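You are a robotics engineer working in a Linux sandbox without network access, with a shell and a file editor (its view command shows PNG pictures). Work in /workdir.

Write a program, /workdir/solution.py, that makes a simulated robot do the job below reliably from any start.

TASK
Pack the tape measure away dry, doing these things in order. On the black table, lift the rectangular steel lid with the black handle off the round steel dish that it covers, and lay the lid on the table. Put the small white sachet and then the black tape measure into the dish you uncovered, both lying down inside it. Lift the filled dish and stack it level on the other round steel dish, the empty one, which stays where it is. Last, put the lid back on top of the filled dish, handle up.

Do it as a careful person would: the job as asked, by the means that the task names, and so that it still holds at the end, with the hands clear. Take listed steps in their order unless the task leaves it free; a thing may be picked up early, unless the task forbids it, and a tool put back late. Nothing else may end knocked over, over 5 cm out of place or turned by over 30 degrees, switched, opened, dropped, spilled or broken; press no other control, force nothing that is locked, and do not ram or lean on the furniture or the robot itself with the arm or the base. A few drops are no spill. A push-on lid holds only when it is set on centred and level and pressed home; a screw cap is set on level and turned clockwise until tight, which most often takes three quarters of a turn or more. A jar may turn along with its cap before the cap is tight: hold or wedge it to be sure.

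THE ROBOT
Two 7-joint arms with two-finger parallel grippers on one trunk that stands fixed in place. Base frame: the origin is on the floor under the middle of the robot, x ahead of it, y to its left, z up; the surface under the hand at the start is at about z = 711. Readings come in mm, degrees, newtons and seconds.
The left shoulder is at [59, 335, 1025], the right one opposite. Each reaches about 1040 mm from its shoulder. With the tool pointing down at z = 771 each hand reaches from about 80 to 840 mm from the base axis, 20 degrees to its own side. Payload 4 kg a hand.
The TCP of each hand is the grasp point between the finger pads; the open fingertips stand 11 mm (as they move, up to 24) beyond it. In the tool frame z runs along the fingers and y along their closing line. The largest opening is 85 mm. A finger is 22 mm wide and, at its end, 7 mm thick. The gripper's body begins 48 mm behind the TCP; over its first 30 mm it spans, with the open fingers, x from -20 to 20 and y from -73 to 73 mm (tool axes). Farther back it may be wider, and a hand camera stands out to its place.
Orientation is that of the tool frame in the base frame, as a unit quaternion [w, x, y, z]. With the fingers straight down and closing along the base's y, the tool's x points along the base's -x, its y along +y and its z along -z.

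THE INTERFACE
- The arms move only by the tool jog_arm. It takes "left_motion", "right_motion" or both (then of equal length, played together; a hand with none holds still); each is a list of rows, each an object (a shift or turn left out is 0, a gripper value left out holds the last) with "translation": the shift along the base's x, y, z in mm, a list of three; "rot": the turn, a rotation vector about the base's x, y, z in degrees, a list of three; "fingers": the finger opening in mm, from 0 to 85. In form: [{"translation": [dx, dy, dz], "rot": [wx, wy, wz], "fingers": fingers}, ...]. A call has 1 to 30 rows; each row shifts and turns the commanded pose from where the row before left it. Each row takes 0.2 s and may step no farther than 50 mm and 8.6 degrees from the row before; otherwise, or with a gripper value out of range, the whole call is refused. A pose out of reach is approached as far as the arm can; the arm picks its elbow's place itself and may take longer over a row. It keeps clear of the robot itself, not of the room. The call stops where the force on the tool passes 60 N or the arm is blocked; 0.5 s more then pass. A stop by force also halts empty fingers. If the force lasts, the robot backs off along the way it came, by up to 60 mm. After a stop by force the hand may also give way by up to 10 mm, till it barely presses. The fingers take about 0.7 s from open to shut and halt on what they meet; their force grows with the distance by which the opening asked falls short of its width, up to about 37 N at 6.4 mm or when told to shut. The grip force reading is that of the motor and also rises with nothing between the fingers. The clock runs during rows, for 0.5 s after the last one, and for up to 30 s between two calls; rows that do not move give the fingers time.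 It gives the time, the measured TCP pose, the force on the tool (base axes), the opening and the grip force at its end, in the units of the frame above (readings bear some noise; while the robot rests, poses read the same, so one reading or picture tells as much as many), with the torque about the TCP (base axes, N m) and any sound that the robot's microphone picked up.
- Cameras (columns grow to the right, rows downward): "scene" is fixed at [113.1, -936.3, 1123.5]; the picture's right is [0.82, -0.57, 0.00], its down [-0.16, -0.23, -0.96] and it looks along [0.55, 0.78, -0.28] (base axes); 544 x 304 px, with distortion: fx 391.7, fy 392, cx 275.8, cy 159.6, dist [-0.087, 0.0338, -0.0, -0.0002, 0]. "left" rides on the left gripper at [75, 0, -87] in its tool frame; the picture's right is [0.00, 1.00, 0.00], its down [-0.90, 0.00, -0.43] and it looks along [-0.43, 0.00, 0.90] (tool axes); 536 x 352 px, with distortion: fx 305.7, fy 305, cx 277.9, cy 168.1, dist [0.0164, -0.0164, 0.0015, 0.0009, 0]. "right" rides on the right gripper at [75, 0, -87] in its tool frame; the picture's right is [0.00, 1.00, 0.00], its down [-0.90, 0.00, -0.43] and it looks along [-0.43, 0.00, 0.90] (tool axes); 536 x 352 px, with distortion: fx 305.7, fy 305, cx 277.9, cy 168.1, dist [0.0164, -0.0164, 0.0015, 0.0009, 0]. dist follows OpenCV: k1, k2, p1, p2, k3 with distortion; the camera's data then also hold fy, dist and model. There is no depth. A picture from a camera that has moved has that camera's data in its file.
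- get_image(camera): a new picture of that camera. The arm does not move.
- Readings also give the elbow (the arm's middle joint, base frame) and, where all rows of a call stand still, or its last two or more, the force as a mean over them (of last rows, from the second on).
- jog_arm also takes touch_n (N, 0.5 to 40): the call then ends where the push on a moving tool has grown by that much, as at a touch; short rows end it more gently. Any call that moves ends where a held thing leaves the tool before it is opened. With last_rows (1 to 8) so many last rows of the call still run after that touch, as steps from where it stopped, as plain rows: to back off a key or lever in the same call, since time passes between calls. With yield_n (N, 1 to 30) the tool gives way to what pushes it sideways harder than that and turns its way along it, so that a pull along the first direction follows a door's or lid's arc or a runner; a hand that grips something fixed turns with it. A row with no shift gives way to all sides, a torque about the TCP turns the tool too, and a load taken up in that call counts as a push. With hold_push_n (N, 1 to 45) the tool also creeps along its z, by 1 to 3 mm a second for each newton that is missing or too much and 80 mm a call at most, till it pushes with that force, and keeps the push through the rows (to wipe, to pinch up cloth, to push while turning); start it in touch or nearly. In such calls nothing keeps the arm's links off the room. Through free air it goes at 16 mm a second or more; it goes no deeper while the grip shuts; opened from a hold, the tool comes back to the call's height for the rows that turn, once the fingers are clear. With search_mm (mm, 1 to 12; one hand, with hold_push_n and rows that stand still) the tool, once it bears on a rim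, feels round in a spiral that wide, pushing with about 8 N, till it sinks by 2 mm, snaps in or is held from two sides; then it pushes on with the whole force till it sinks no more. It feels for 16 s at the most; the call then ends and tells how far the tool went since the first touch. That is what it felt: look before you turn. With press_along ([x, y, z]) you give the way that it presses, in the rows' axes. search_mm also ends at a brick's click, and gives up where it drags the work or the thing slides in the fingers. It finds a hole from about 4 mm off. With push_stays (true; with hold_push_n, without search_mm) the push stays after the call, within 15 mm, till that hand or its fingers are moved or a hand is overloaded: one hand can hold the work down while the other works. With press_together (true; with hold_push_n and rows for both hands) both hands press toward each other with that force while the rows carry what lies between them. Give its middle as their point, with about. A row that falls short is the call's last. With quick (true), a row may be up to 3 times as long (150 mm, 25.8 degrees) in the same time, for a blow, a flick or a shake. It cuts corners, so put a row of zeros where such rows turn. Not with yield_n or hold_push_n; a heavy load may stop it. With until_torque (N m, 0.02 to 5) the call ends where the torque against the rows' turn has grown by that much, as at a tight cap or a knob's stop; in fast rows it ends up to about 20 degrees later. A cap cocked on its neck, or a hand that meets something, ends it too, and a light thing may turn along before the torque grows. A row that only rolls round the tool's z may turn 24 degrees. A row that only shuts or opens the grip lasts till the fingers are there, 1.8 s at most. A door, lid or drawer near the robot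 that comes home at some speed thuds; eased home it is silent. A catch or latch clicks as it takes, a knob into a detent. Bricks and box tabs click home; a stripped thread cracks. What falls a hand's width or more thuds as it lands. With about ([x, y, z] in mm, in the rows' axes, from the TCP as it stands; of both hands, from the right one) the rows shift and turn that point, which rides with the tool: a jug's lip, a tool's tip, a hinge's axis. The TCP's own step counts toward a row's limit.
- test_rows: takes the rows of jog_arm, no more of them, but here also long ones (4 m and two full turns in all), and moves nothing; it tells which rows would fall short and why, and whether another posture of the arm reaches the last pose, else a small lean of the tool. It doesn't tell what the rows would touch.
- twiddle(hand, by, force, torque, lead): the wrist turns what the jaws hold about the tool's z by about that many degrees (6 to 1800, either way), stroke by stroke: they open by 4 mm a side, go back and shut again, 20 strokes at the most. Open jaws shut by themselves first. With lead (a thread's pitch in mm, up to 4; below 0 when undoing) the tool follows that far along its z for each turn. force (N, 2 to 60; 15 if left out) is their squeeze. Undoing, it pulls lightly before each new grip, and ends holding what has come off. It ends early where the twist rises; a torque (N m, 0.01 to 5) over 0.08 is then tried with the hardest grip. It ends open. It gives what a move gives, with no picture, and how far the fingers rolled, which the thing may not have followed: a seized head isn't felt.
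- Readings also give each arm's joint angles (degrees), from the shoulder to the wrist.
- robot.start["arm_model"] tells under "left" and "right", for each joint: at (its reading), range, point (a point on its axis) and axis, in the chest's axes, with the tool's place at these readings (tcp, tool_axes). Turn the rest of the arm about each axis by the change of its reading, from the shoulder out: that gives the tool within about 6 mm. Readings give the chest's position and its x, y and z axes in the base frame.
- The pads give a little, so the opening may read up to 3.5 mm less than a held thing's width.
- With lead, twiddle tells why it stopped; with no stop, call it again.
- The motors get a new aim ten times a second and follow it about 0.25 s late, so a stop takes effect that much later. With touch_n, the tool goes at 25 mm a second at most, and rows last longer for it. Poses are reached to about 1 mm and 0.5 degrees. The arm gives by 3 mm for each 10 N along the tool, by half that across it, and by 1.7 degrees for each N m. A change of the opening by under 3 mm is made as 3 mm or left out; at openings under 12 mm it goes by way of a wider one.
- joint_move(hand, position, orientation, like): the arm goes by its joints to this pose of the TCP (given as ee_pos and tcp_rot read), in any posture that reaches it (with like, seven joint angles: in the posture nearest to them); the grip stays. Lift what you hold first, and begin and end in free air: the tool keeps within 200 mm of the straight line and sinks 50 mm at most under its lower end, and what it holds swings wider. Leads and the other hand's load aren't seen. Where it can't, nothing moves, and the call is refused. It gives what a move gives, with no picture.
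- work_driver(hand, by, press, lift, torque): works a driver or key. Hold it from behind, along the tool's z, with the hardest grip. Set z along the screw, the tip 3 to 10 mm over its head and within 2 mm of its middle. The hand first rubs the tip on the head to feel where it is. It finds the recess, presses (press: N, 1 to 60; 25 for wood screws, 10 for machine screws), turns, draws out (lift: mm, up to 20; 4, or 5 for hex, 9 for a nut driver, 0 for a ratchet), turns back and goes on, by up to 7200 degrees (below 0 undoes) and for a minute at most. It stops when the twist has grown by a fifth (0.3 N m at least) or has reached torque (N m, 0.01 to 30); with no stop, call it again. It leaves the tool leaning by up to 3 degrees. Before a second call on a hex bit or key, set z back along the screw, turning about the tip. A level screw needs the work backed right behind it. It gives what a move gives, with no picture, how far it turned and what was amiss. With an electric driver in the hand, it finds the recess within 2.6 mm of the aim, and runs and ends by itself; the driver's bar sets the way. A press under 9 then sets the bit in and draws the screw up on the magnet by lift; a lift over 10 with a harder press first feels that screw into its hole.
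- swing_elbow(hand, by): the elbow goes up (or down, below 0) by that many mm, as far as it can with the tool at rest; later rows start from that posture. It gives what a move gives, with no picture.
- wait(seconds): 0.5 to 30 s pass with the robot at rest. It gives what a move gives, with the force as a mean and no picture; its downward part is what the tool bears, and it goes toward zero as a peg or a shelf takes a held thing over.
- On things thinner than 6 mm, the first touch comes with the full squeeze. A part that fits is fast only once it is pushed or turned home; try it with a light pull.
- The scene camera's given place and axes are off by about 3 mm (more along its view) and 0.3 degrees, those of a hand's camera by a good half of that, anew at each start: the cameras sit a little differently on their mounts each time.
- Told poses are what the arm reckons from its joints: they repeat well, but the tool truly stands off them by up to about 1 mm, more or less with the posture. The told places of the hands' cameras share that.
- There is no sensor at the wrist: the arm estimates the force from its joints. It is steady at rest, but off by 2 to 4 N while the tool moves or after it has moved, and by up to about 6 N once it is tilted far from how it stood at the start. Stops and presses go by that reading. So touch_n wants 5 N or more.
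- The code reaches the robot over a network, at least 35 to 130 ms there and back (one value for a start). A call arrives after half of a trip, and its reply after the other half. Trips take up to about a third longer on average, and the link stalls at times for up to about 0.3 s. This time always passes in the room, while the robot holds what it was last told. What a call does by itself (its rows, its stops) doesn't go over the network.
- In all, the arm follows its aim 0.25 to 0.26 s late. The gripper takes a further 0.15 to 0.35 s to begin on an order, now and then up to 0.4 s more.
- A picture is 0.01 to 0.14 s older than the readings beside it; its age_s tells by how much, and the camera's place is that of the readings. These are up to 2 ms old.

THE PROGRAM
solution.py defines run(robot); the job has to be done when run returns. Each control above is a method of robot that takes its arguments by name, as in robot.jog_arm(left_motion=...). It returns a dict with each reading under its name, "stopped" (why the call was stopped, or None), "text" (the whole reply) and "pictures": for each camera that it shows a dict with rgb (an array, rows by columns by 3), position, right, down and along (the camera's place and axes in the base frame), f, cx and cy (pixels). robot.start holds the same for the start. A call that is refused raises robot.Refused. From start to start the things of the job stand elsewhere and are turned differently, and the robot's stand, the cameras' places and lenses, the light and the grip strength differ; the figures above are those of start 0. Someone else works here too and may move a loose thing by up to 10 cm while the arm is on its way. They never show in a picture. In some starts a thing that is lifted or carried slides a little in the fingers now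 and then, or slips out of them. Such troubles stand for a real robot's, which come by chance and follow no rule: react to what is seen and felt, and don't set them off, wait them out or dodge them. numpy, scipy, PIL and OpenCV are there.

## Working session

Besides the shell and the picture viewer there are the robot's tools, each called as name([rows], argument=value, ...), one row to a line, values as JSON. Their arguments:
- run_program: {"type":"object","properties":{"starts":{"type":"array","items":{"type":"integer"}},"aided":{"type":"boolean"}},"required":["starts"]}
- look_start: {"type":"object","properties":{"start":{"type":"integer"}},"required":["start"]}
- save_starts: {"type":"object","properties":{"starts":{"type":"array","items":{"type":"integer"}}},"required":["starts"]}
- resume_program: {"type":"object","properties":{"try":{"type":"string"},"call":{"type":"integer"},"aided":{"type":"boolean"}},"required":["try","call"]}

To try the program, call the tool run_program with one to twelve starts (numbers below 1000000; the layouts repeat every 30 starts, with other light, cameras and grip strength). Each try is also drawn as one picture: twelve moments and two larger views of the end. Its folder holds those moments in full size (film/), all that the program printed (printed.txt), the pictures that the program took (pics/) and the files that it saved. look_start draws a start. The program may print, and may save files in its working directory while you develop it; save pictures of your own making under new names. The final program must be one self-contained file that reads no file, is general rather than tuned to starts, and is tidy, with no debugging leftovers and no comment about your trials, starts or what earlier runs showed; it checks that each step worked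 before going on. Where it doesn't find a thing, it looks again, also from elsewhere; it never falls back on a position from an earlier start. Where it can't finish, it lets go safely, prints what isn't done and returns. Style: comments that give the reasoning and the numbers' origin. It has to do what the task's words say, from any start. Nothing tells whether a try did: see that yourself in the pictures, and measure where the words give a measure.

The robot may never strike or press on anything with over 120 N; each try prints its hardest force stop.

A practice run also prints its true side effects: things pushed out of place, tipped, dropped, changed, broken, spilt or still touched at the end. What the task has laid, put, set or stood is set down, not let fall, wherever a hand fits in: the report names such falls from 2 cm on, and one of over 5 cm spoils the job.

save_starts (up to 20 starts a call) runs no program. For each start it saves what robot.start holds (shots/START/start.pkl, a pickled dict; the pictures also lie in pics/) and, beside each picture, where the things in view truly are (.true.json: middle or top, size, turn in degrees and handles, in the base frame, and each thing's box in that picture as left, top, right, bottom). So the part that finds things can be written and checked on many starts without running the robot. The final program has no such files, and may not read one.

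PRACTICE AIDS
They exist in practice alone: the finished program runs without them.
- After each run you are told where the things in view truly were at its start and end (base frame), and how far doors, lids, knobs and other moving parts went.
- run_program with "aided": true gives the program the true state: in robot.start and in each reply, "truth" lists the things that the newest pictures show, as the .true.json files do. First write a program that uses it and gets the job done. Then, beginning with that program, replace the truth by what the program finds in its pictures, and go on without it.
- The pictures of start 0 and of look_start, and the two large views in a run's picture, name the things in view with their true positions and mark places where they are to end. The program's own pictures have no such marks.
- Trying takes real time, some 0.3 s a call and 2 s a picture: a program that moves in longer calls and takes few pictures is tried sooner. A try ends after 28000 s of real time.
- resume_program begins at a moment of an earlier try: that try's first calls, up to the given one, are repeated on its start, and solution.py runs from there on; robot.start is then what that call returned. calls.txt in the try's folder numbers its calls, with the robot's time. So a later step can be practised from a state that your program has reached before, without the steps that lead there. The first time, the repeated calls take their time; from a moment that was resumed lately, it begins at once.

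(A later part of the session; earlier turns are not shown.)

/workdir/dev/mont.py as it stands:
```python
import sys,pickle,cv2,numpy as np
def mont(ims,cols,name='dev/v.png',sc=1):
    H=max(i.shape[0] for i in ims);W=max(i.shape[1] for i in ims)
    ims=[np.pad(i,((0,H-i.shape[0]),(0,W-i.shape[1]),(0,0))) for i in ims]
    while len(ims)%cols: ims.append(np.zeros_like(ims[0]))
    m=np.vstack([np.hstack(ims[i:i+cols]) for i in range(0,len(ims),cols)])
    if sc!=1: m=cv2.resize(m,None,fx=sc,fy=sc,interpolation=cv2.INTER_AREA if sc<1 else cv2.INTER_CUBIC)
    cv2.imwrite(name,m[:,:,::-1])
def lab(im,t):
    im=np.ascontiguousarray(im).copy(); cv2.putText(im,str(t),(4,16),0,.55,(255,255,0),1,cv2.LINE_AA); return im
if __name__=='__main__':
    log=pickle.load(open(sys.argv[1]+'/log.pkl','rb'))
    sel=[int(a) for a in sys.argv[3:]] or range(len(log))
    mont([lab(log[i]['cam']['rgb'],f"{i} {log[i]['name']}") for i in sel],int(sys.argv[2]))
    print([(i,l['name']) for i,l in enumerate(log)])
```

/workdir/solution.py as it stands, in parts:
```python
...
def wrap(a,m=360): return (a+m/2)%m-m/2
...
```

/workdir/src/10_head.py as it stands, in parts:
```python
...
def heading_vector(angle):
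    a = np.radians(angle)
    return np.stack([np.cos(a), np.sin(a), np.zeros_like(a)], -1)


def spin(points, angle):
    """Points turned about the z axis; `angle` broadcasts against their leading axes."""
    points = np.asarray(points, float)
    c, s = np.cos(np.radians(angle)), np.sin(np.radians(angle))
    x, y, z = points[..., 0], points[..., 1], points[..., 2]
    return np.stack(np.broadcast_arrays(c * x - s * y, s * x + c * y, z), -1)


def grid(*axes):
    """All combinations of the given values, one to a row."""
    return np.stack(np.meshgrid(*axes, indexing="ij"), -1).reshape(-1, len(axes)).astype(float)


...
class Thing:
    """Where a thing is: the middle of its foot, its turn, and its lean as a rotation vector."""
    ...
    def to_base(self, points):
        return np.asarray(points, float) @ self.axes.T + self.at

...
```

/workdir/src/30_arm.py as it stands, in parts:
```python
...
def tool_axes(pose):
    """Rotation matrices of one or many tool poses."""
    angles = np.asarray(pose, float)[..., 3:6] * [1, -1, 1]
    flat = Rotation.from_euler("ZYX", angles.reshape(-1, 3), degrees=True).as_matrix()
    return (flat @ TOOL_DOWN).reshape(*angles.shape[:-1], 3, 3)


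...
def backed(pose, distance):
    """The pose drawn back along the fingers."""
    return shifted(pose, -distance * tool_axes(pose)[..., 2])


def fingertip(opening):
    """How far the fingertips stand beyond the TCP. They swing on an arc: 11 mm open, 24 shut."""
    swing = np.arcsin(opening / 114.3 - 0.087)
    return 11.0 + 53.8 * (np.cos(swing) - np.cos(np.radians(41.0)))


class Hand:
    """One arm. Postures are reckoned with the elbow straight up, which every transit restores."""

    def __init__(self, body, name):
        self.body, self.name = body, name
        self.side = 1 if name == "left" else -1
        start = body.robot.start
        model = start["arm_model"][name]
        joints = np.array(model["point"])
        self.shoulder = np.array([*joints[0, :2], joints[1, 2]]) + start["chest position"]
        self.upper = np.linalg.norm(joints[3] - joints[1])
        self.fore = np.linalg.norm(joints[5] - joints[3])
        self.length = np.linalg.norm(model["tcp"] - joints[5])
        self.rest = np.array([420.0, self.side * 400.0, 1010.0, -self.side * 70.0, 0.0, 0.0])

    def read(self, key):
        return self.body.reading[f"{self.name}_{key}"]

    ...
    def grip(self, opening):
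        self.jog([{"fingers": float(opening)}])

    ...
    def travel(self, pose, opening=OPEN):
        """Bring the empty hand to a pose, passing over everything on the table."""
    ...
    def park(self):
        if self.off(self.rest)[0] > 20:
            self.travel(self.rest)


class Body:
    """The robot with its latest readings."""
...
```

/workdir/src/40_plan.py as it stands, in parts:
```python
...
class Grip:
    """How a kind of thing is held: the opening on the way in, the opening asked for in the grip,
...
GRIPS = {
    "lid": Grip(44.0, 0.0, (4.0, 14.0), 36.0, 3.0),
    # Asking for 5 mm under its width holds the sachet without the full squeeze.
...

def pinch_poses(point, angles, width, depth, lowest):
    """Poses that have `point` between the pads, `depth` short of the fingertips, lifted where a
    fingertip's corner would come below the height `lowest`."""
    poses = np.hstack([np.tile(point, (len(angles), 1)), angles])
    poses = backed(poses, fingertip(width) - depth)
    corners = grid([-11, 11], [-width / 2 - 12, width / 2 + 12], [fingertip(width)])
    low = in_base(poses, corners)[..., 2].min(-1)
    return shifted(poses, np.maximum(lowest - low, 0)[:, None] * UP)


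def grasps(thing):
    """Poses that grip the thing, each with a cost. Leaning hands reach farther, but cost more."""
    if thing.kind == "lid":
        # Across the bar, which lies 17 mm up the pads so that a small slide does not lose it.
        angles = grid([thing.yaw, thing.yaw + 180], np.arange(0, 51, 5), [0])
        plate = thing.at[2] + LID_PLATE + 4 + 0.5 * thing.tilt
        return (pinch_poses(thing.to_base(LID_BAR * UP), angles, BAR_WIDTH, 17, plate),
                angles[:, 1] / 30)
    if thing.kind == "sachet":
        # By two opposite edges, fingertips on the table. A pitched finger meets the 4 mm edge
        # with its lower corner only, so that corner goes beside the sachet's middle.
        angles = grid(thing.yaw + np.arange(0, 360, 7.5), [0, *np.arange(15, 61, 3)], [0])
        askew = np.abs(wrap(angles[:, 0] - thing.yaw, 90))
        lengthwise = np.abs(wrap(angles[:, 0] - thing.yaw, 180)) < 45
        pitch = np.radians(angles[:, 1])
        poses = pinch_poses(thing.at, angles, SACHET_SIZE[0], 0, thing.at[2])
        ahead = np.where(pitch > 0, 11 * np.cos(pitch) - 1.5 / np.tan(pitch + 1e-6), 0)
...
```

```bash
cd /workdir; python3 - <<'E'
s=open('src/40_plan.py').read()
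s=s.replace('''def pinch_poses(point, angles, width, depth, lowest):
    """Poses that have `point` between the pads, `depth` short of the fingertips, lifted where a
    fingertip's corner would come below the height `lowest`."""
    poses = np.hstack([np.tile(point, (len(angles), 1)), angles])
    poses = backed(poses, fingertip(width) - depth)
    corners = grid([-11, 11], [-width / 2 - 12, width / 2 + 12], [fingertip(width)])
''','''def pinch_poses(point, angles, width, depth, lowest):
    """Poses that have `point` between the pads, `depth` short of the fingertips, lifted where a
    corner of the opened or closing fingertips would come below the height `lowest`."""
    poses = np.hstack([np.tile(point, (len(angles), 1)), angles])
    poses = backed(poses, fingertip(width) - depth)
    corners = grid([-11, 11], [-width / 2 - 16, width / 2 + 16], [fingertip(width)])
''')
s=s.replace('''        angles = grid([thing.yaw, thing.yaw + 180], np.arange(0, 51, 5), [0])
''','''        # The bar is round, so the hand may lean about it as well as along it.
        angles = grid([thing.yaw, thing.yaw + 180], np.arange(0, 51, 5), np.arange(-35, 36, 7))
''').replace('''                angles[:, 1] / 30)
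    if thing.kind == "sachet"''','''                angles[:, 1] / 30 + np.abs(angles[:, 2]) / 15)
    if thing.kind == "sachet"''').replace('"lid": Grip(44.0, 0.0, (4.0, 14.0), 36.0, 3.0)','"lid": Grip(32.0, 0.0, (4.0, 14.0), 28.0, 3.0)')
open('src/40_plan.py','w').write(s)
E
python3 dev/plantest.py | grep -E "^(7|10|11|13|21) " | cut -c100-
cat src/10_head.py src/30_arm.py src/40_plan.py - > solution.py <<'E'
import pickle
def run(robot):
    B=Body(robot); log=[]
    for hand,y in zip(B.hands,(210,-110)):
        for x in (400,600,790):
            p=np.array([x,y,1030,0,25,0.])
            hand.travel(p)
            r=robot.get_image(camera=hand.name)
            log.append(dict(name='survey',cam=r['pictures'][hand.name],truth=r['truth'],pose=hand.pose,w=hand.opening,hand=hand.name))
        if hand.name=='left':
            hand.grip(0); print('GRIP',hand.read('grasp_force'),hand.opening)
        hand.park()
    pickle.dump(log,open('log.pkl','wb'))
E
```

```text
li l c1.5 [-90.   0.  21.]>-90 0.2s
i r c1.9 [ 90.  15. -21.]>90 0.3s
l c0.7 [-90.   5.   7.]>-90 0.2s
 c1.5 [-90.   0.  21.]>-90 0.2s
c2.0 [-90.  40.   0.]>-20 0.3s
```

run_program(starts=[30,37], aided=true)

```text
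start 30: the program ran to its end; ended at 49 s after 27 calls; force stops 0; side effects: none; picture: runs/007_start30/film.png
truly, at the start (base frame, mm): parts bath lid middle [586.0, 63.0, 772.0], turned 90.0 degrees; black card table top [666.0, -66.0, 711.0], turned 90.0 degrees; desiccant sachet middle [849.0, -44.0, 713.0], turned 109.0 degrees; steel parts dish middle [586.0, 63.0, 732.0], turned 90.0 degrees; tape measure middle [498.0, -165.0, 728.0], turned -138.0 degrees; steel parts dish middle [876.0, 216.0, 732.0], turned -48.0 degrees; tape hook middle [471.0, -157.0, 725.0], slid to -0.0 (shut 0.0, open 210.0); tape lock slide middle [482.0, -142.0, 725.0], slid to 0.0 (shut 0.0, open 6.0); yellow square head middle [388.0, -190.0, 721.0], slid to 0.0 (shut -20.0, open 301.0); short bush bracket middle [377.0, -419.0, 780.0], turned to 0.0 degrees (shut 0.0, open 45.0); mobile phone middle [681.0, -121.0, 716.0], turned 57.0 degrees; test supply middle [563.0, 540.0, 763.0], turned 90.0 degrees; sway bar middle [818.0, -490.0, 757.0], turned 99.0 degrees; combination square middle [381.0, -40.0, 717.0], turned 76.0 degrees; loom connector middle [878.0, -320.0, 802.0], turned to -1.1 degrees (shut -15.0, open 60.0); red test probe middle [800.0, 497.0, 722.0], turned -90.0 degrees
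truly, at the end (base frame, mm): parts bath lid middle [586.0, 63.0, 772.0], turned 90.0 degrees; black card table top [666.0, -66.0, 711.0], turned 90.0 degrees; desiccant sachet middle [849.0, -44.0, 713.0], turned 109.0 degrees; steel parts dish middle [586.0, 63.0, 732.0], turned 90.0 degrees; tape measure middle [498.0, -165.0, 728.0], turned -138.0 degrees; steel parts dish middle [876.0, 216.0, 732.0], turned -48.0 degrees; short bush bracket middle [377.0, -419.0, 780.0], turned to 0.0 degrees (shut 0.0, open 45.0); blue bleed nipple cap middle [627.0, -470.0, 788.0], turned 99.0 degrees; test supply middle [563.0, 540.0, 763.0], turned 90.0 degrees; far sway bar arm middle [284.0, -544.0, 753.0], turned to -0.0 degrees (shut 0.0, open 25.0); yellow square head middle [388.0, -190.0, 721.0], slid to 0.0 (shut -20.0, open 301.0); tape lock slide middle [482.0, -142.0, 725.0], slid to 0.0 (shut 0.0, open 6.0); test supply power key middle [645.0, 576.0, 738.0], slid to -0.0 (shut 0.0, open 2.0); sway bar middle [818.0, -490.0, 757.0], turned 99.0 degrees
truly, parts that move: tape hook slides from 0 (shut) to 210 (open) mm: -0 at the start, -0 to -0 on the way, -0 at the end; tape lock slide slides from 0 (shut) to 6 (open) mm: 0 at the start, 0 to 0 on the way, 0 at the end; yellow square head slides from -20 (shut) to 301 (open) mm: 0 at the start, 0 to 0 on the way, 0 at the end; short bush bracket turns from 0 (shut) to 45 (open) degrees: 0 at the start, 0 to 0 on the way, 0 at the end; loom connector turns from -15 (shut) to 60 (open) degrees: -1.1 at the start, -1.1 to -1.1 on the way, -1.1 at the end; square lock nut turns from 0 (shut) to 180 (open) degrees: 180 at the start, 180 to 180 on the way, 180 at the end; phone volume key slides from 0 (shut)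 to 1 (open) mm: -0 at the start, -0 to -0 on the way, -0 at the end; test supply power key slides from 0 (shut) to 2 (open) mm: -0 at the start, -0 to -0 on the way, -0 at the end
GRIP 31.2 0.0

start 37: the program ran to its end; ended at 51 s after 27 calls; force stops 0; side effects: none; picture: runs/007_start37/film.png
truly, at the start (base frame, mm): parts bath lid middle [814.0, 36.0, 772.0], turned -90.0 degrees; black card table top [734.0, 166.0, 711.0], turned -90.0 degrees; desiccant sachet middle [380.0, 142.0, 713.0], turned -15.0 degrees; steel parts dish middle [814.0, 36.0, 732.0], turned -90.0 degrees; tape measure middle [876.0, 175.0, 728.0], turned 22.0 degrees; steel parts dish middle [472.0, -103.0, 732.0], turned -61.0 degrees; loom connector middle [522.0, 420.0, 802.0], turned to -1.1 degrees (shut -15.0, open 60.0); loom tail middle [477.0, 473.0, 800.0], turned to 0.0 degrees (shut -50.0, open 50.0); caliper slider middle [447.0, 247.0, 719.0], slid to 55.0 (shut 0.0, open 150.0); long bush bracket middle [368.0, 415.0, 768.0], turned to -0.0 degrees (shut 0.0, open 60.0); dial caliper middle [429.0, 255.0, 714.0], turned -170.0 degrees; caliper lock screw middle [437.0, 225.0, 716.0], turned to 0.0 degrees (shut 0.0, open 120.0); caliper thumb wheel middle [417.0, 255.0, 715.0], turned to 573.0 degrees (shut -20.0, open 1600.0); sway bar middle [582.0, 590.0, 757.0], turned -81.0 degrees; phone power key middle [674.0, 224.0, 717.0], slid to -0.0 (shut 0.0, open 1.0); phone volume key middle [701.0, 266.0, 717.0], slid to -0.0 (shut 0.0, open 1.0)
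truly, at the end (base frame, mm): parts bath lid middle [814.0, 36.0, 772.0], turned -90.0 degrees; black card table top [734.0, 166.0, 711.0], turned -90.0 degrees; desiccant sachet middle [380.0, 142.0, 713.0], turned -15.0 degrees; steel parts dish middle [814.0, 36.0, 732.0], turned -90.0 degrees; tape measure middle [876.0, 175.0, 728.0], turned 22.0 degrees; steel parts dish middle [472.0, -103.0, 732.0], turned -61.0 degrees; loom tail middle [477.0, 473.0, 800.0], turned to 0.0 degrees (shut -50.0, open 50.0); loom connector middle [522.0, 420.0, 802.0], turned to -1.1 degrees (shut -15.0, open 60.0); long bush bracket middle [368.0, 415.0, 768.0], turned to -0.0 degrees (shut 0.0, open 60.0); caliper slider middle [447.0, 247.0, 719.0], slid to 55.0 (shut 0.0, open 150.0); dial caliper middle [429.0, 255.0, 714.0], turned -170.0 degrees; sway bar middle [582.0, 590.0, 757.0], turned -81.0 degrees; red test probe middle [600.0, -397.0, 722.0], turned 90.0 degrees; two-core probe lead middle [668.0, -558.0, 714.0]; blue bleed nipple cap middle [773.0, 570.0, 788.0], turned -81.0 degrees
truly, parts that move: loom connector turns from -15 (shut) to 60 (open) degrees: -1.1 at the start, -1.1 to -1.1 on the way, -1.1 at the end; loom tail turns from -50 (shut) to 50 (open) degrees: 0 at the start, 0 to 0 on the way, 0 at the end; caliper slider slides from 0 (shut) to 150 (open) mm: 55 at the start, 55 to 55 on the way, 55 at the end; long bush bracket turns from 0 (shut) to 60 (open) degrees: -0 at the start, -0 to -0 on the way, -0 at the end; caliper lock screw turns from 0 (shut) to 120 (open) degrees: 0 at the start, 0 to 0 on the way, 0 at the end; caliper thumb wheel turns from -20 (shut) to 1600 (open) degrees: 573 at the start, 573 to 573 on the way, 573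 at the end; phone power key slides from 0 (shut) to 1 (open) mm: -0 at the start, -0 to -0 on the way, -0 at the end; phone volume key slides from 0 (shut) to 1 (open) mm: -0 at the start, -0 to -0 on the way, -0 at the end
GRIP 13.8 0.0
```

```bash
cd /workdir; python3 - <<'E'
import sys; sys.path.insert(0,'dev')
from mont import *
ims=[]
for r in ('007_start30','007_start37'):
    ims+=[l['cam']['rgb'] for l in pickle.load(open(f'runs/{r}/log.pkl','rb'))]
mont(ims,3)
E
```

```text
(no output)
```

View /workdir/dev/v.png

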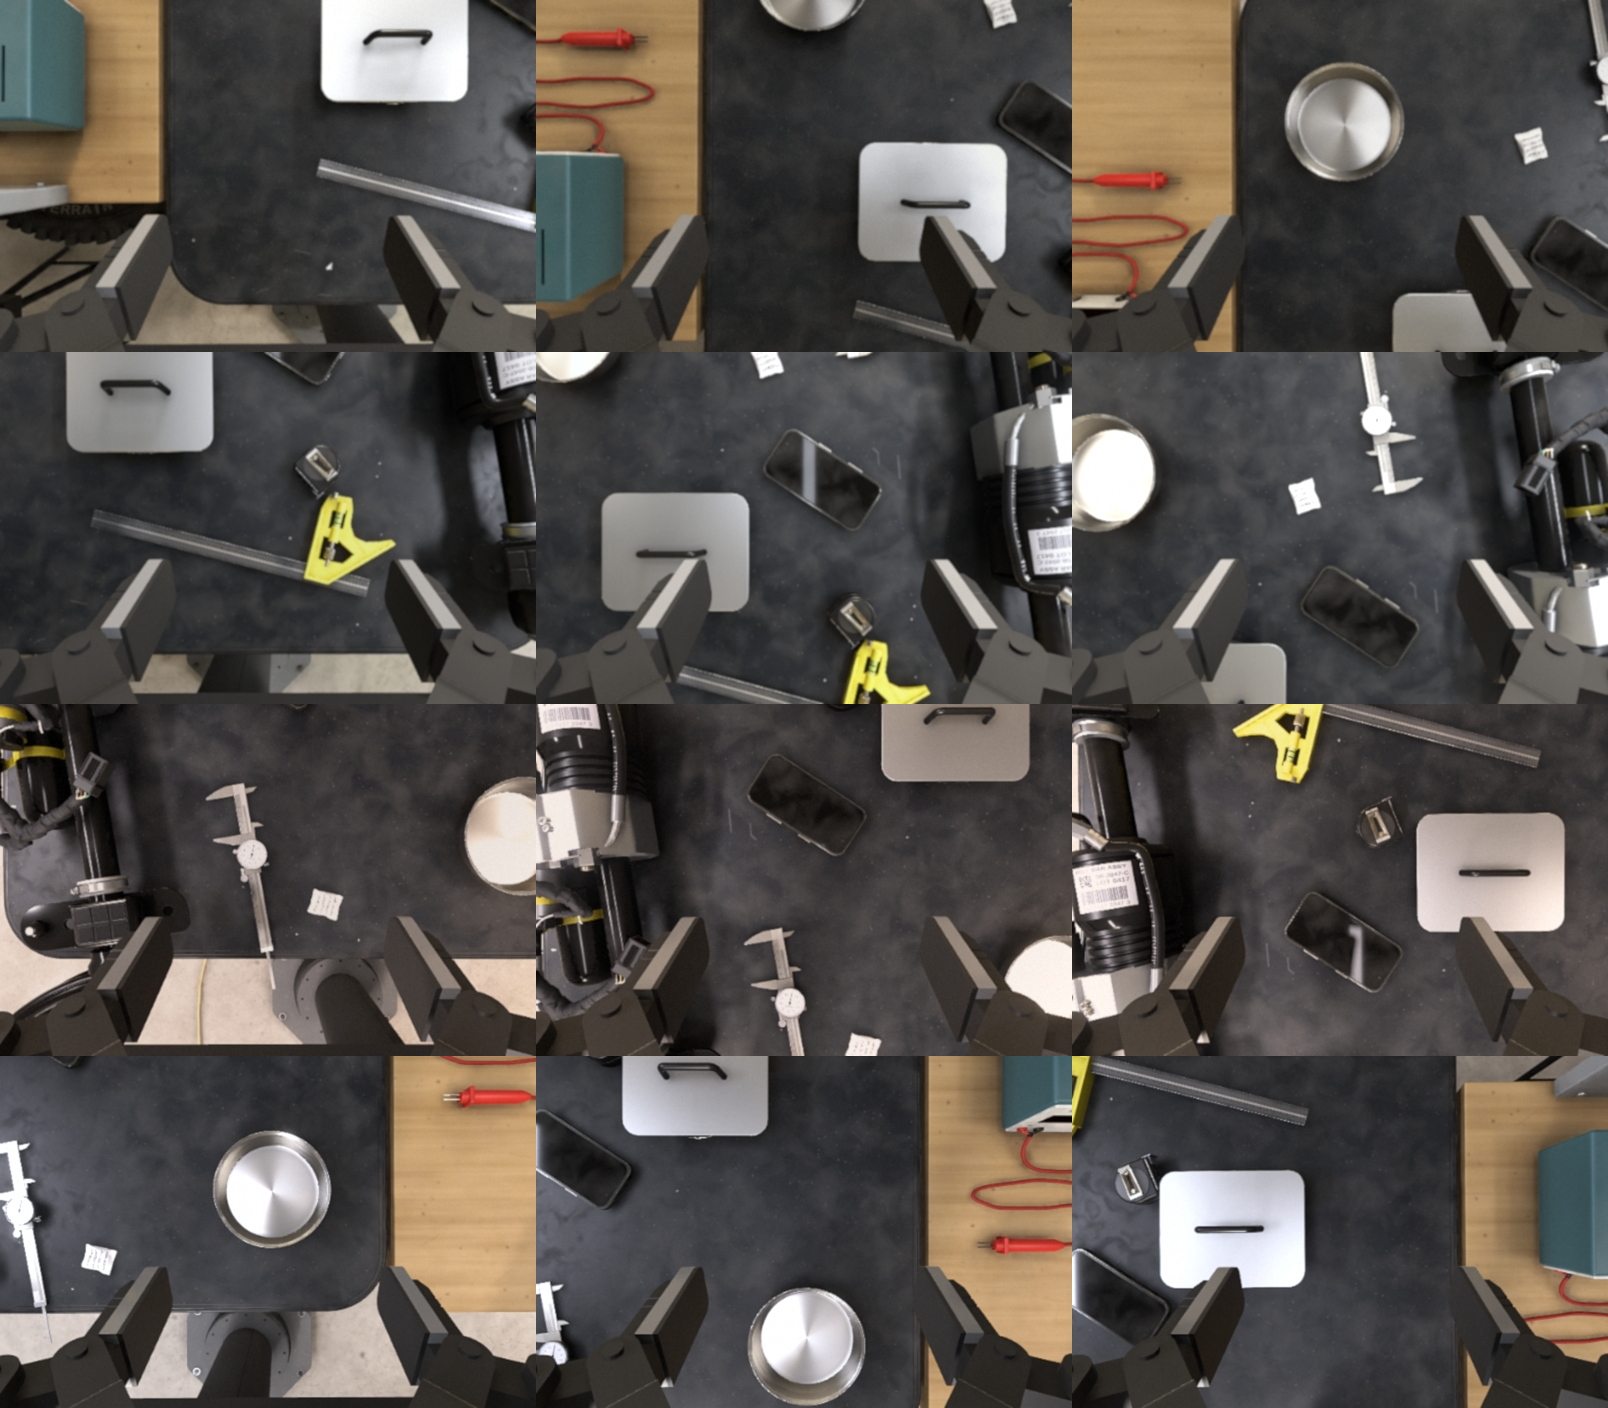

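```bash
cd /workdir
cat > src/20_vision.py <<'E'
# ---------------------------------------------------------------------------------------------
# Seeing
# ---------------------------------------------------------------------------------------------

def fingertip(opening):
    """How far the fingertips stand beyond the TCP. They swing on an arc: 11 mm open, 24 shut."""
    swing = np.arcsin(opening / 114.3 - 0.087)
    return 11.0 + 53.8 * (np.cos(swing) - np.cos(np.radians(41.0)))


def edge_fields(gray, blur):
    """Four channels: the direction of the brightness gradient, and that direction with its angle
    doubled, which is the same for both sides of a thin line. Their length is near 1 on any clear
    edge and near 0 on the table's mottle, so the light and the contrast hardly matter."""
    level = cv2.GaussianBlur(np.log(gray + 20.0), (0, 0), blur)
    gx, gy = (cv2.Sobel(level, cv2.CV_32F, *d, scale=1 / 8) for d in ((1, 0), (0, 1)))
    size = np.sqrt(gx * gx + gy * gy + 0.03 ** 2)
    gx, gy = gx / size, gy / size
    return np.dstack([gx, gy, cv2.GaussianBlur(np.dstack([gx * gx - gy * gy, 2 * gx * gy]), (0, 0), 1.0)])


def sample(image, pixels):
    """Bilinear look-up at an array of (column, row) with two leading axes; 0 outside."""
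    pixels = np.clip(pixels, -1e4, 1e4).astype(np.float32)
    return cv2.remap(image, pixels[..., 0], pixels[..., 1], cv2.INTER_LINEAR)


class View:
    """A hand camera's picture, with the hand's own fingers masked out."""

    def __init__(self, picture, tcp, axes, opening):
        self.picture = picture
        self.position = np.asarray(picture["position"], float)
        self.frame = np.array([picture["right"], picture["down"], picture["along"]], float)
        self.rgb = np.asarray(picture["rgb"], np.float32)
        self.gray = self.rgb.mean(2)
        self.clear = np.zeros(self.gray.shape, np.float32)
        self.clear[2:-2, 2:-2] = 1
        half, tip = opening / 2, fingertip(opening)
        pad = grid([-13, 13], [half - 1.5, half + 9], [tip + 2, tip - 42])
        link = np.vstack([grid([-15, 16], [half - 1, half + 13], [tip - 24]),
                          grid([-15, 21], [half - 1, half + 22], [tip - 44]),
                          grid([-15, 21], [half - 1, half + 45], [tip - 62])])
        knuckle = np.vstack([grid([-18, 21], [half - 1, half + 12], [tip - 40]),
                             grid([-18, 21], [0, 20], [-52])])
        for part in (pad, link, knuckle):
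            for side in (1, -1):
                corners = self.project((part * [1, side, 1]) @ axes.T + tcp)
                cv2.fillConvexPoly(self.clear, cv2.convexHull(corners.astype(np.int32)), 0)
        self.edges = edge_fields(self.gray, 0.9) * self.clear[..., None]

    def project(self, points):
        """Pixels of points of the base frame, with the lens's distortion; far off if behind it."""
        p, c = (points - self.position) @ self.frame.T, self.picture
        depth = np.maximum(p[..., 2], 1.0)
        x, y = np.clip(p[..., 0] / depth, -1.5, 1.5), np.clip(p[..., 1] / depth, -1.5, 1.5)
        k1, k2, p1, p2, k3 = c.get("dist", np.zeros(5))
        r2 = x * x + y * y
        bend = np.maximum(1 + r2 * (k1 + r2 * (k2 + r2 * k3)), 0.75)
        u = x * bend + 2 * p1 * x * y + p2 * (r2 + 2 * x * x)
        v = y * bend + p1 * (r2 + 2 * y * y) + 2 * p2 * x * y
        return np.stack([c["f"] * u + c["cx"], c.get("fy", c["f"]) * v + c["cy"]], -1)

    def flat(self, image, chart, z):
        """The image as it would lie on the level plane at height z, and where that is seen."""
        pixels = self.project(chart.points(z))
        shrink = chart.cell * self.picture["f"] / max(self.position[2] - z, 1.0)
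        if shrink > 1.3:
            image = cv2.GaussianBlur(image, (0, 0), 0.35 * shrink)
        seen = (sample(self.clear, pixels) > 0.99).astype(np.uint8)
        return sample(image, pixels), cv2.erode(seen, np.ones((5, 5), np.uint8)).astype(np.float32)


@dataclass
class Chart:
    """A raster over the table: columns run along x, rows along y."""
    low: np.ndarray
    high: np.ndarray
    cell: float

    def points(self, z):
        x, y = np.meshgrid(*(np.arange(self.low[i], self.high[i], self.cell) for i in (0, 1)))
        return np.stack([x, y, np.full_like(x, z)], -1)

    def cells(self, points):
        return (points[..., :2] - self.low) / self.cell


WORK_AREA = (np.array([230.0, -400.0]), np.array([1130.0, 520.0]))     # what the survey shows


def stroke(path, z, spacing, weight, sign):
    """Edge points along a path that runs anticlockwise round a shape: rows of x, y, z, the outward
    normal, and the weights for an edge that is brighter inside (`sign` 1, darker -1) or any (0)."""
    path = np.asarray(path, float)
    along = np.concatenate([[0], np.cumsum(np.linalg.norm(np.diff(path, axis=0), axis=1))])
    count = max(int(along[-1] / spacing), 1)
    at = (np.arange(count) + 0.5) * along[-1] / count
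    before, after = (np.stack([np.interp(at + d, along, path[:, i]) for i in (0, 1)], -1)
                     for d in (-0.5, 0.5))
    tangent = (after - before) / np.linalg.norm(after - before, axis=1, keepdims=True)
    weights = np.array([sign, 1 - abs(sign)]) * weight / count
    return np.column_stack([(before + after) / 2, np.full(count, z), tangent[:, 1], -tangent[:, 0],
                            np.tile(weights, (count, 1))])


def arc(radius, start=0.0, end=360.0, centre=(0.0, 0.0)):
    return centre + radius * heading_vector(np.linspace(start, end, 73))[:, :2]


def rounded_box(length, width, radius, centre=(0.0, 0.0)):
    inner = np.array([length, width]) / 2 - radius
    path = np.vstack([arc(radius, 90 * i, 90 * i + 90, inner * corner + centre)
                      for i, corner in enumerate(([1, 1], [-1, 1], [-1, -1], [1, -1]))])
    return np.vstack([path, path[:1]])


@dataclass
class Shape:
    """A thing's edges, the turn after which they repeat, the step in which to try turns, and the
    score that a true find reaches (1 is a clear edge at every point)."""
    edges: np.ndarray
    period: float
    yaw_step: float
    enough: float


SHAPES = {
    # The bright plate and the dark bar over it.
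    "lid": Shape(np.vstack([stroke(rounded_box(*LID_SIZE, 19), LID_PLATE, 5, 0.8, 1),
                            stroke([[-33, -4], [33, -4]], LID_BAR, 5, 0.1, -1),
                            stroke([[33, 4], [-33, 4]], LID_BAR, 5, 0.1, -1)]), 180, 3, 0.5),
    # The rim and the crease round the floor; both mirror the room, so their contrast varies.
    "dish": Shape(np.vstack([stroke(arc(RIM_R - 0.7), RIM_Z, 5, 0.45, 0),
                             stroke(arc(RIM_R), RIM_Z, 5, 0.2, 1),
                             stroke(arc(FLOOR_R), FLOOR_Z, 5, 0.35, 0)]), 360, 360, 0.35),
    "sachet": Shape(stroke(rounded_box(31, 38.5, 1), 2, 2, 1.0, 1), 180, 7.5, 0.6),
    # The bright belt clip, its dark slot, and the faint outline of the black case.
    "tape": Shape(np.vstack([stroke(rounded_box(43, 17.5, 1, (0, -2)), 32, 2, 0.5, 1),
                             stroke([[-10, -4.8], [11, -4.8]], 30, 2, 0.075, -1),
                             stroke([[11, 0.8], [-10, 0.8]], 30, 2, 0.075, -1),
                             stroke(np.vstack([[[27, -22]], arc(27, 0, 180, (0, -2)), [[-27, -24]]]),
                                    23, 3, 0.25, 0),
                             stroke([[-23, -27], [23, -27]], 26, 3, 0.1, 0)]), 360, 7.5, 0.35),
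}


def edge_weights(normal, edges):
    """What to multiply the four edge channels by, for edges with these unit normals in a raster."""
    nx, ny = normal[..., 0], normal[..., 1]
    signed, either = edges[:, 5], edges[:, 6]
    return np.stack([-signed * nx, -signed * ny,
                     either * (nx * nx - ny * ny), either * 2 * nx * ny], -1)


def search(kind, views, z, low, high, count):
    """The best few places and turns for a level thing with its foot at z, within a box.
    The views are laid over one another at the height of each edge, so that look-alikes at other
    heights smear out, and the shape is then slid over the result."""
    shape = SHAPES[kind]
    reach = np.linalg.norm(shape.edges[:, :2], axis=1).max() + 4
    chart = Chart(low - reach, high + reach, 2.0 if reach > 60 else 1.25)
    heights = np.round(shape.edges[:, 2] / 8)
    layers = []
    for height in np.unique(heights):
        edges, total, seen = shape.edges[heights == height], 0, 0
        for view in views:
            gray, clear = view.flat(view.gray, chart, z + edges[:, 2].mean())
            total, seen = total + edge_fields(gray, 1.0) * clear[..., None], seen + clear
        layers.append((edges, total / np.maximum(seen, 1)[..., None]))
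    rim = int(reach / chart.cell)
    rows, columns = np.array(seen.shape) - 2 * rim
    best, turn = np.full((rows, columns), -1, np.float32), np.zeros((rows, columns))
    for yaw in np.arange(0, shape.period, shape.yaw_step):
        score = np.zeros((rows, columns), np.float32)
        for edges, fields in layers:
            offsets = rim + np.round(spin(edges[:, :3], yaw)[:, :2] / chart.cell).astype(int)
            weights = edge_weights(spin(edges[:, [3, 4, 4]], yaw), edges)
            for channel in np.flatnonzero(np.abs(weights).sum(0)):
                kernel = np.zeros((2 * rim + 1, 2 * rim + 1), np.float32)
                np.add.at(kernel, (offsets[:, 1], offsets[:, 0]), weights[:, channel])
                score += cv2.matchTemplate(fields[..., channel], kernel, cv2.TM_CCORR)
        turn[score > best] = yaw
        best = np.maximum(best, score)
    found, places = [], chart.points(z)[rim:, rim:]
    for _ in range(count):
        row, column = np.unravel_index(np.argmax(best), best.shape)
        found.append(Thing(kind, places[row, column].copy(), turn[row, column]))
        cv2.circle(best, (int(column), int(row)), int(12 / chart.cell), -1, -1)
    return found


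def match(kind, views, states, least_seen=0.5):
    """How well the shape fits the views in each state (x, y, z, yaw, lean about x, about y).
    What is hidden does not count against it, as long as the share `least_seen` is in view."""
    edges = SHAPES[kind].edges
    axes = (Rotation.from_rotvec(np.pad(states[:, 4:], ((0, 0), (0, 1))), degrees=True)
            * Rotation.from_euler("z", states[:, 3:4], degrees=True)).as_matrix()
    points = edges[:, :3] @ np.swapaxes(axes, 1, 2) + states[:, None, :3]
    onward = (edges[:, [4, 3, 3]] * [-1, 1, 0]) @ np.swapaxes(axes, 1, 2)
    total, seen = 0, 0
    for view in views:
        pixels = view.project(points)
        tangent = view.project(points + onward) - pixels
        tangent /= np.linalg.norm(tangent, axis=-1, keepdims=True) + 1e-9
        # Seen from above, with rows running downward, the outside lies to this side.
        normal = np.stack([-tangent[..., 1], tangent[..., 0]], -1)
        total = total + (sample(view.edges, pixels) * edge_weights(normal, edges)).sum((1, 2))
        seen = seen + sample(view.clear, pixels) @ np.abs(edges[:, 5:]).sum(1)
    return total / np.maximum(seen, least_seen)


def refine(thing, views, spread=(2, 2, 0, 3, 0, 0), least_seen=0.5):
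    """The best fit near a guess, by random trials in a shrinking cloud of the given spread.
    A slight pull toward the guess holds still what the pictures leave open."""
    rng = np.random.default_rng(0)
    spread = np.array(spread, float) * [1, 1, 1, thing.kind != "dish", 1, 1]
    guess = np.array([*thing.at, thing.yaw, *thing.lean])
    pool = np.vstack([guess, guess + spread * rng.standard_normal((1500 if spread[4] else 200, 6))])
    for shrink in (0.5, 0.35, 0.25, 0.18, 0.12, 0.08, 0.05, 0.0):
        score = match(thing.kind, views, pool, least_seen)
        pull = 0.002 * (((pool - guess) / np.maximum(spread, 1e-6)) ** 2).sum(1)
        order = np.argsort(pull - score)[:12]
        state, best = pool[order[0]], score[order[0]]
        kin = pool[rng.choice(order, (3, 150))]
        pool = np.vstack([pool[order], kin[0] + 0.6 * (kin[1] - kin[2])
                          + 0.5 * shrink * spread * rng.standard_normal((150, 6))])
    return Thing(thing.kind, state[:3], state[3], state[4:], float(best))


def free_table(views):
    """A chart, and for each of its cells the distance to the nearest thing or table edge.
    Bare table is dark, colourless and without sharp edges in the views that show it."""
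    chart = Chart(*WORK_AREA, 2.0)
    flats = [view.flat(view.rgb, chart, TABLE) for view in views]
    dark = np.median(np.concatenate([np.percentile(rgb.mean(2)[clear > 0], [35])
                                     for rgb, clear in flats]))
    votes, seen = 0, 0
    for rgb, clear in flats:
        gray = rgb.mean(2)
        sharp = np.linalg.norm(edge_fields(gray, 1.2)[..., 2:], axis=2) > 0.4
        coloured = np.ptp(cv2.GaussianBlur(rgb, (0, 0), 1.5), axis=2) > 0.3 * gray + 10
        votes, seen = votes + (sharp | coloured | (gray > 2.4 * dark)) * clear, seen + clear
    taken = ((votes > 0.4 * seen) | (seen == 0)).astype(np.uint8)
    _, labels, stats, _ = cv2.connectedComponentsWithStats(taken)
    speck = stats[:, 2:4].max(1) * chart.cell < 22     # dust and chips; the sachet is 32 mm
    free = np.pad(((taken == 0) | speck[labels])[1:-1, 1:-1], 1).astype(np.uint8)
    return chart, cv2.distanceTransform(free, cv2.DIST_L2, 5) * chart.cell


E
python3 - <<'E'
s=open('/workdir/src/30_arm.py').read()
i=s.index('def fingertip'); j=s.index('class Hand')
open('/workdir/src/30_arm.py','w').write(s[:i]+s[j:])
E
cat > dev/lib.py <<'E'
import pickle,json,time,sys,glob,os
sys.path.insert(0,'/workdir/dev')
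from mont import mont,lab
exec(''.join(open(f).read() for f in sorted(glob.glob('/workdir/src/[1-9]*.py'))))
np.set_printoptions(suppress=True,precision=1,linewidth=200)
KIND={'parts bath lid':'lid','steel parts dish':'dish','desiccant sachet':'sachet','tape measure':'tape'}
HH={'lid':19,'dish':21,'sachet':2,'tape':16.5}
def truths(tr,kind=None):
    return [replace(Thing(KIND[t['name']],np.array(t['centre'])-HH[KIND[t['name']]]*UP,t['yaw']),score=t['tilt']) for t in tr if t['name'] in KIND and kind in (None,KIND[t['name']])]
def mkview(l):
    if 'pose' in l: return View(l['cam'],l['pose'][:3],tool_axes(l['pose']),l['w'])
    return View(l['cam'],l['p'],l['R'],l['w'])
def load(r): return pickle.load(open(f'/workdir/runs/{r}/log.pkl','rb'))
def draw(v,things,im=None,col=(0,255,0),mask=True):
    if im is None:
        im=v.rgb.astype(np.uint8).copy()
        if mask: im[v.clear==0,0]=np.minimum(255,im[v.clear==0,0].astype(int)+60)
    for t in things:
        if t is None: continue
        for u in v.project(t.to_base(SHAPES[t.kind].edges[:,:3])):
            if 0<=u[0]<im.shape[1]-1 and 0<=u[1]<im.shape[0]-1: im[int(round(u[1])),int(round(u[0]))]=col
    return im
E
cat > dev/t1.py <<'E'
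exec(open('/workdir/dev/lib.py').read())
ims=[]
for r in ('007_start30','007_start37'):
    log=load(r); V=[mkview(l) for l in log]
    t0=time.time(); ch,d=free_table(V); print(time.time()-t0)
    ims.append(np.dstack([np.clip(d*2,0,255),(d==0)*120,(d>95)*255]).astype(np.uint8)[::-1])
    T=[]; [T.extend(truths(l['truth'])) for l in log]
    for kind,z in (('lid',753),('dish',711),('sachet',711),('tape',711)):
        t0=time.time(); F=[refine(t,V) for t in search(kind,V,z,*WORK_AREA,4)]
        tr=min([t for t in T if t.kind==kind],key=F[0].apart)
        print(kind,F[0].at-tr.at,round(wrap(F[0].yaw-tr.yaw),1),[round(f.score,2) for f in F],[f.at[:2] for f in F[1:3]],'%.1fs'%(time.time()-t0))
    ims.append(draw(V[2],[]))
log=load('005_start20'); ims+=[draw(mkview(log[i]),[]) for i in (1,14)]
mont(ims,3)
E
python3 dev/t1.py
```

```text
0.2808825969696045
lid [ 0.9 -1.9  0. ] -0.2 [0.8, 0.39, 0.67, 0.38] [array([586.9,  49.5]), array([586.8,  66.4])] 1.6s
dish [ 1.1 -0.9  0. ] 48.0 [0.77, 0.76, 0.73, 0.66] [array([877.2, 213.8]), array([878.8, 214.9])] 1.0s
sachet [ 0.3 -2.5  0. ] -1.2 [0.91, 0.71, 0.69, 0.72] [array([ 356.3, -171.5]), array([ 956. , -149.8])] 0.7s
tape [ 2.8 -4.7 -0.5] 1.0 [0.77, 0.52, 0.5, 0.53] [array([ 493. , -161.7]), array([ 876. , -355.5])] 1.8s
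0.25011658668518066
lid [0.1 0.1 0. ] 179.8 [0.85, 0.84, 0.35, 0.38] [array([814.1,  36.7]), array([814. ,  12.7])] 1.7s
dish [0.3 1.  0. ] 61.0 [0.8, 0.76, 0.63, 0.59] [array([ 473.5, -102.4]), array([474.8, -99.9])] 1.1s
sachet [0.8 0.  0. ] -177.9 [0.84, 0.73, 0.69, 0.68] [array([396.8, 465.8]), array([371.6, 439.2])] 0.8s
tape [-0.6  2.6 -0.5] -0.1 [0.66, 0.56, 0.48, 0.52] [array([445.9, 449.3]), array([466.7, 452.9])] 2.0s
```

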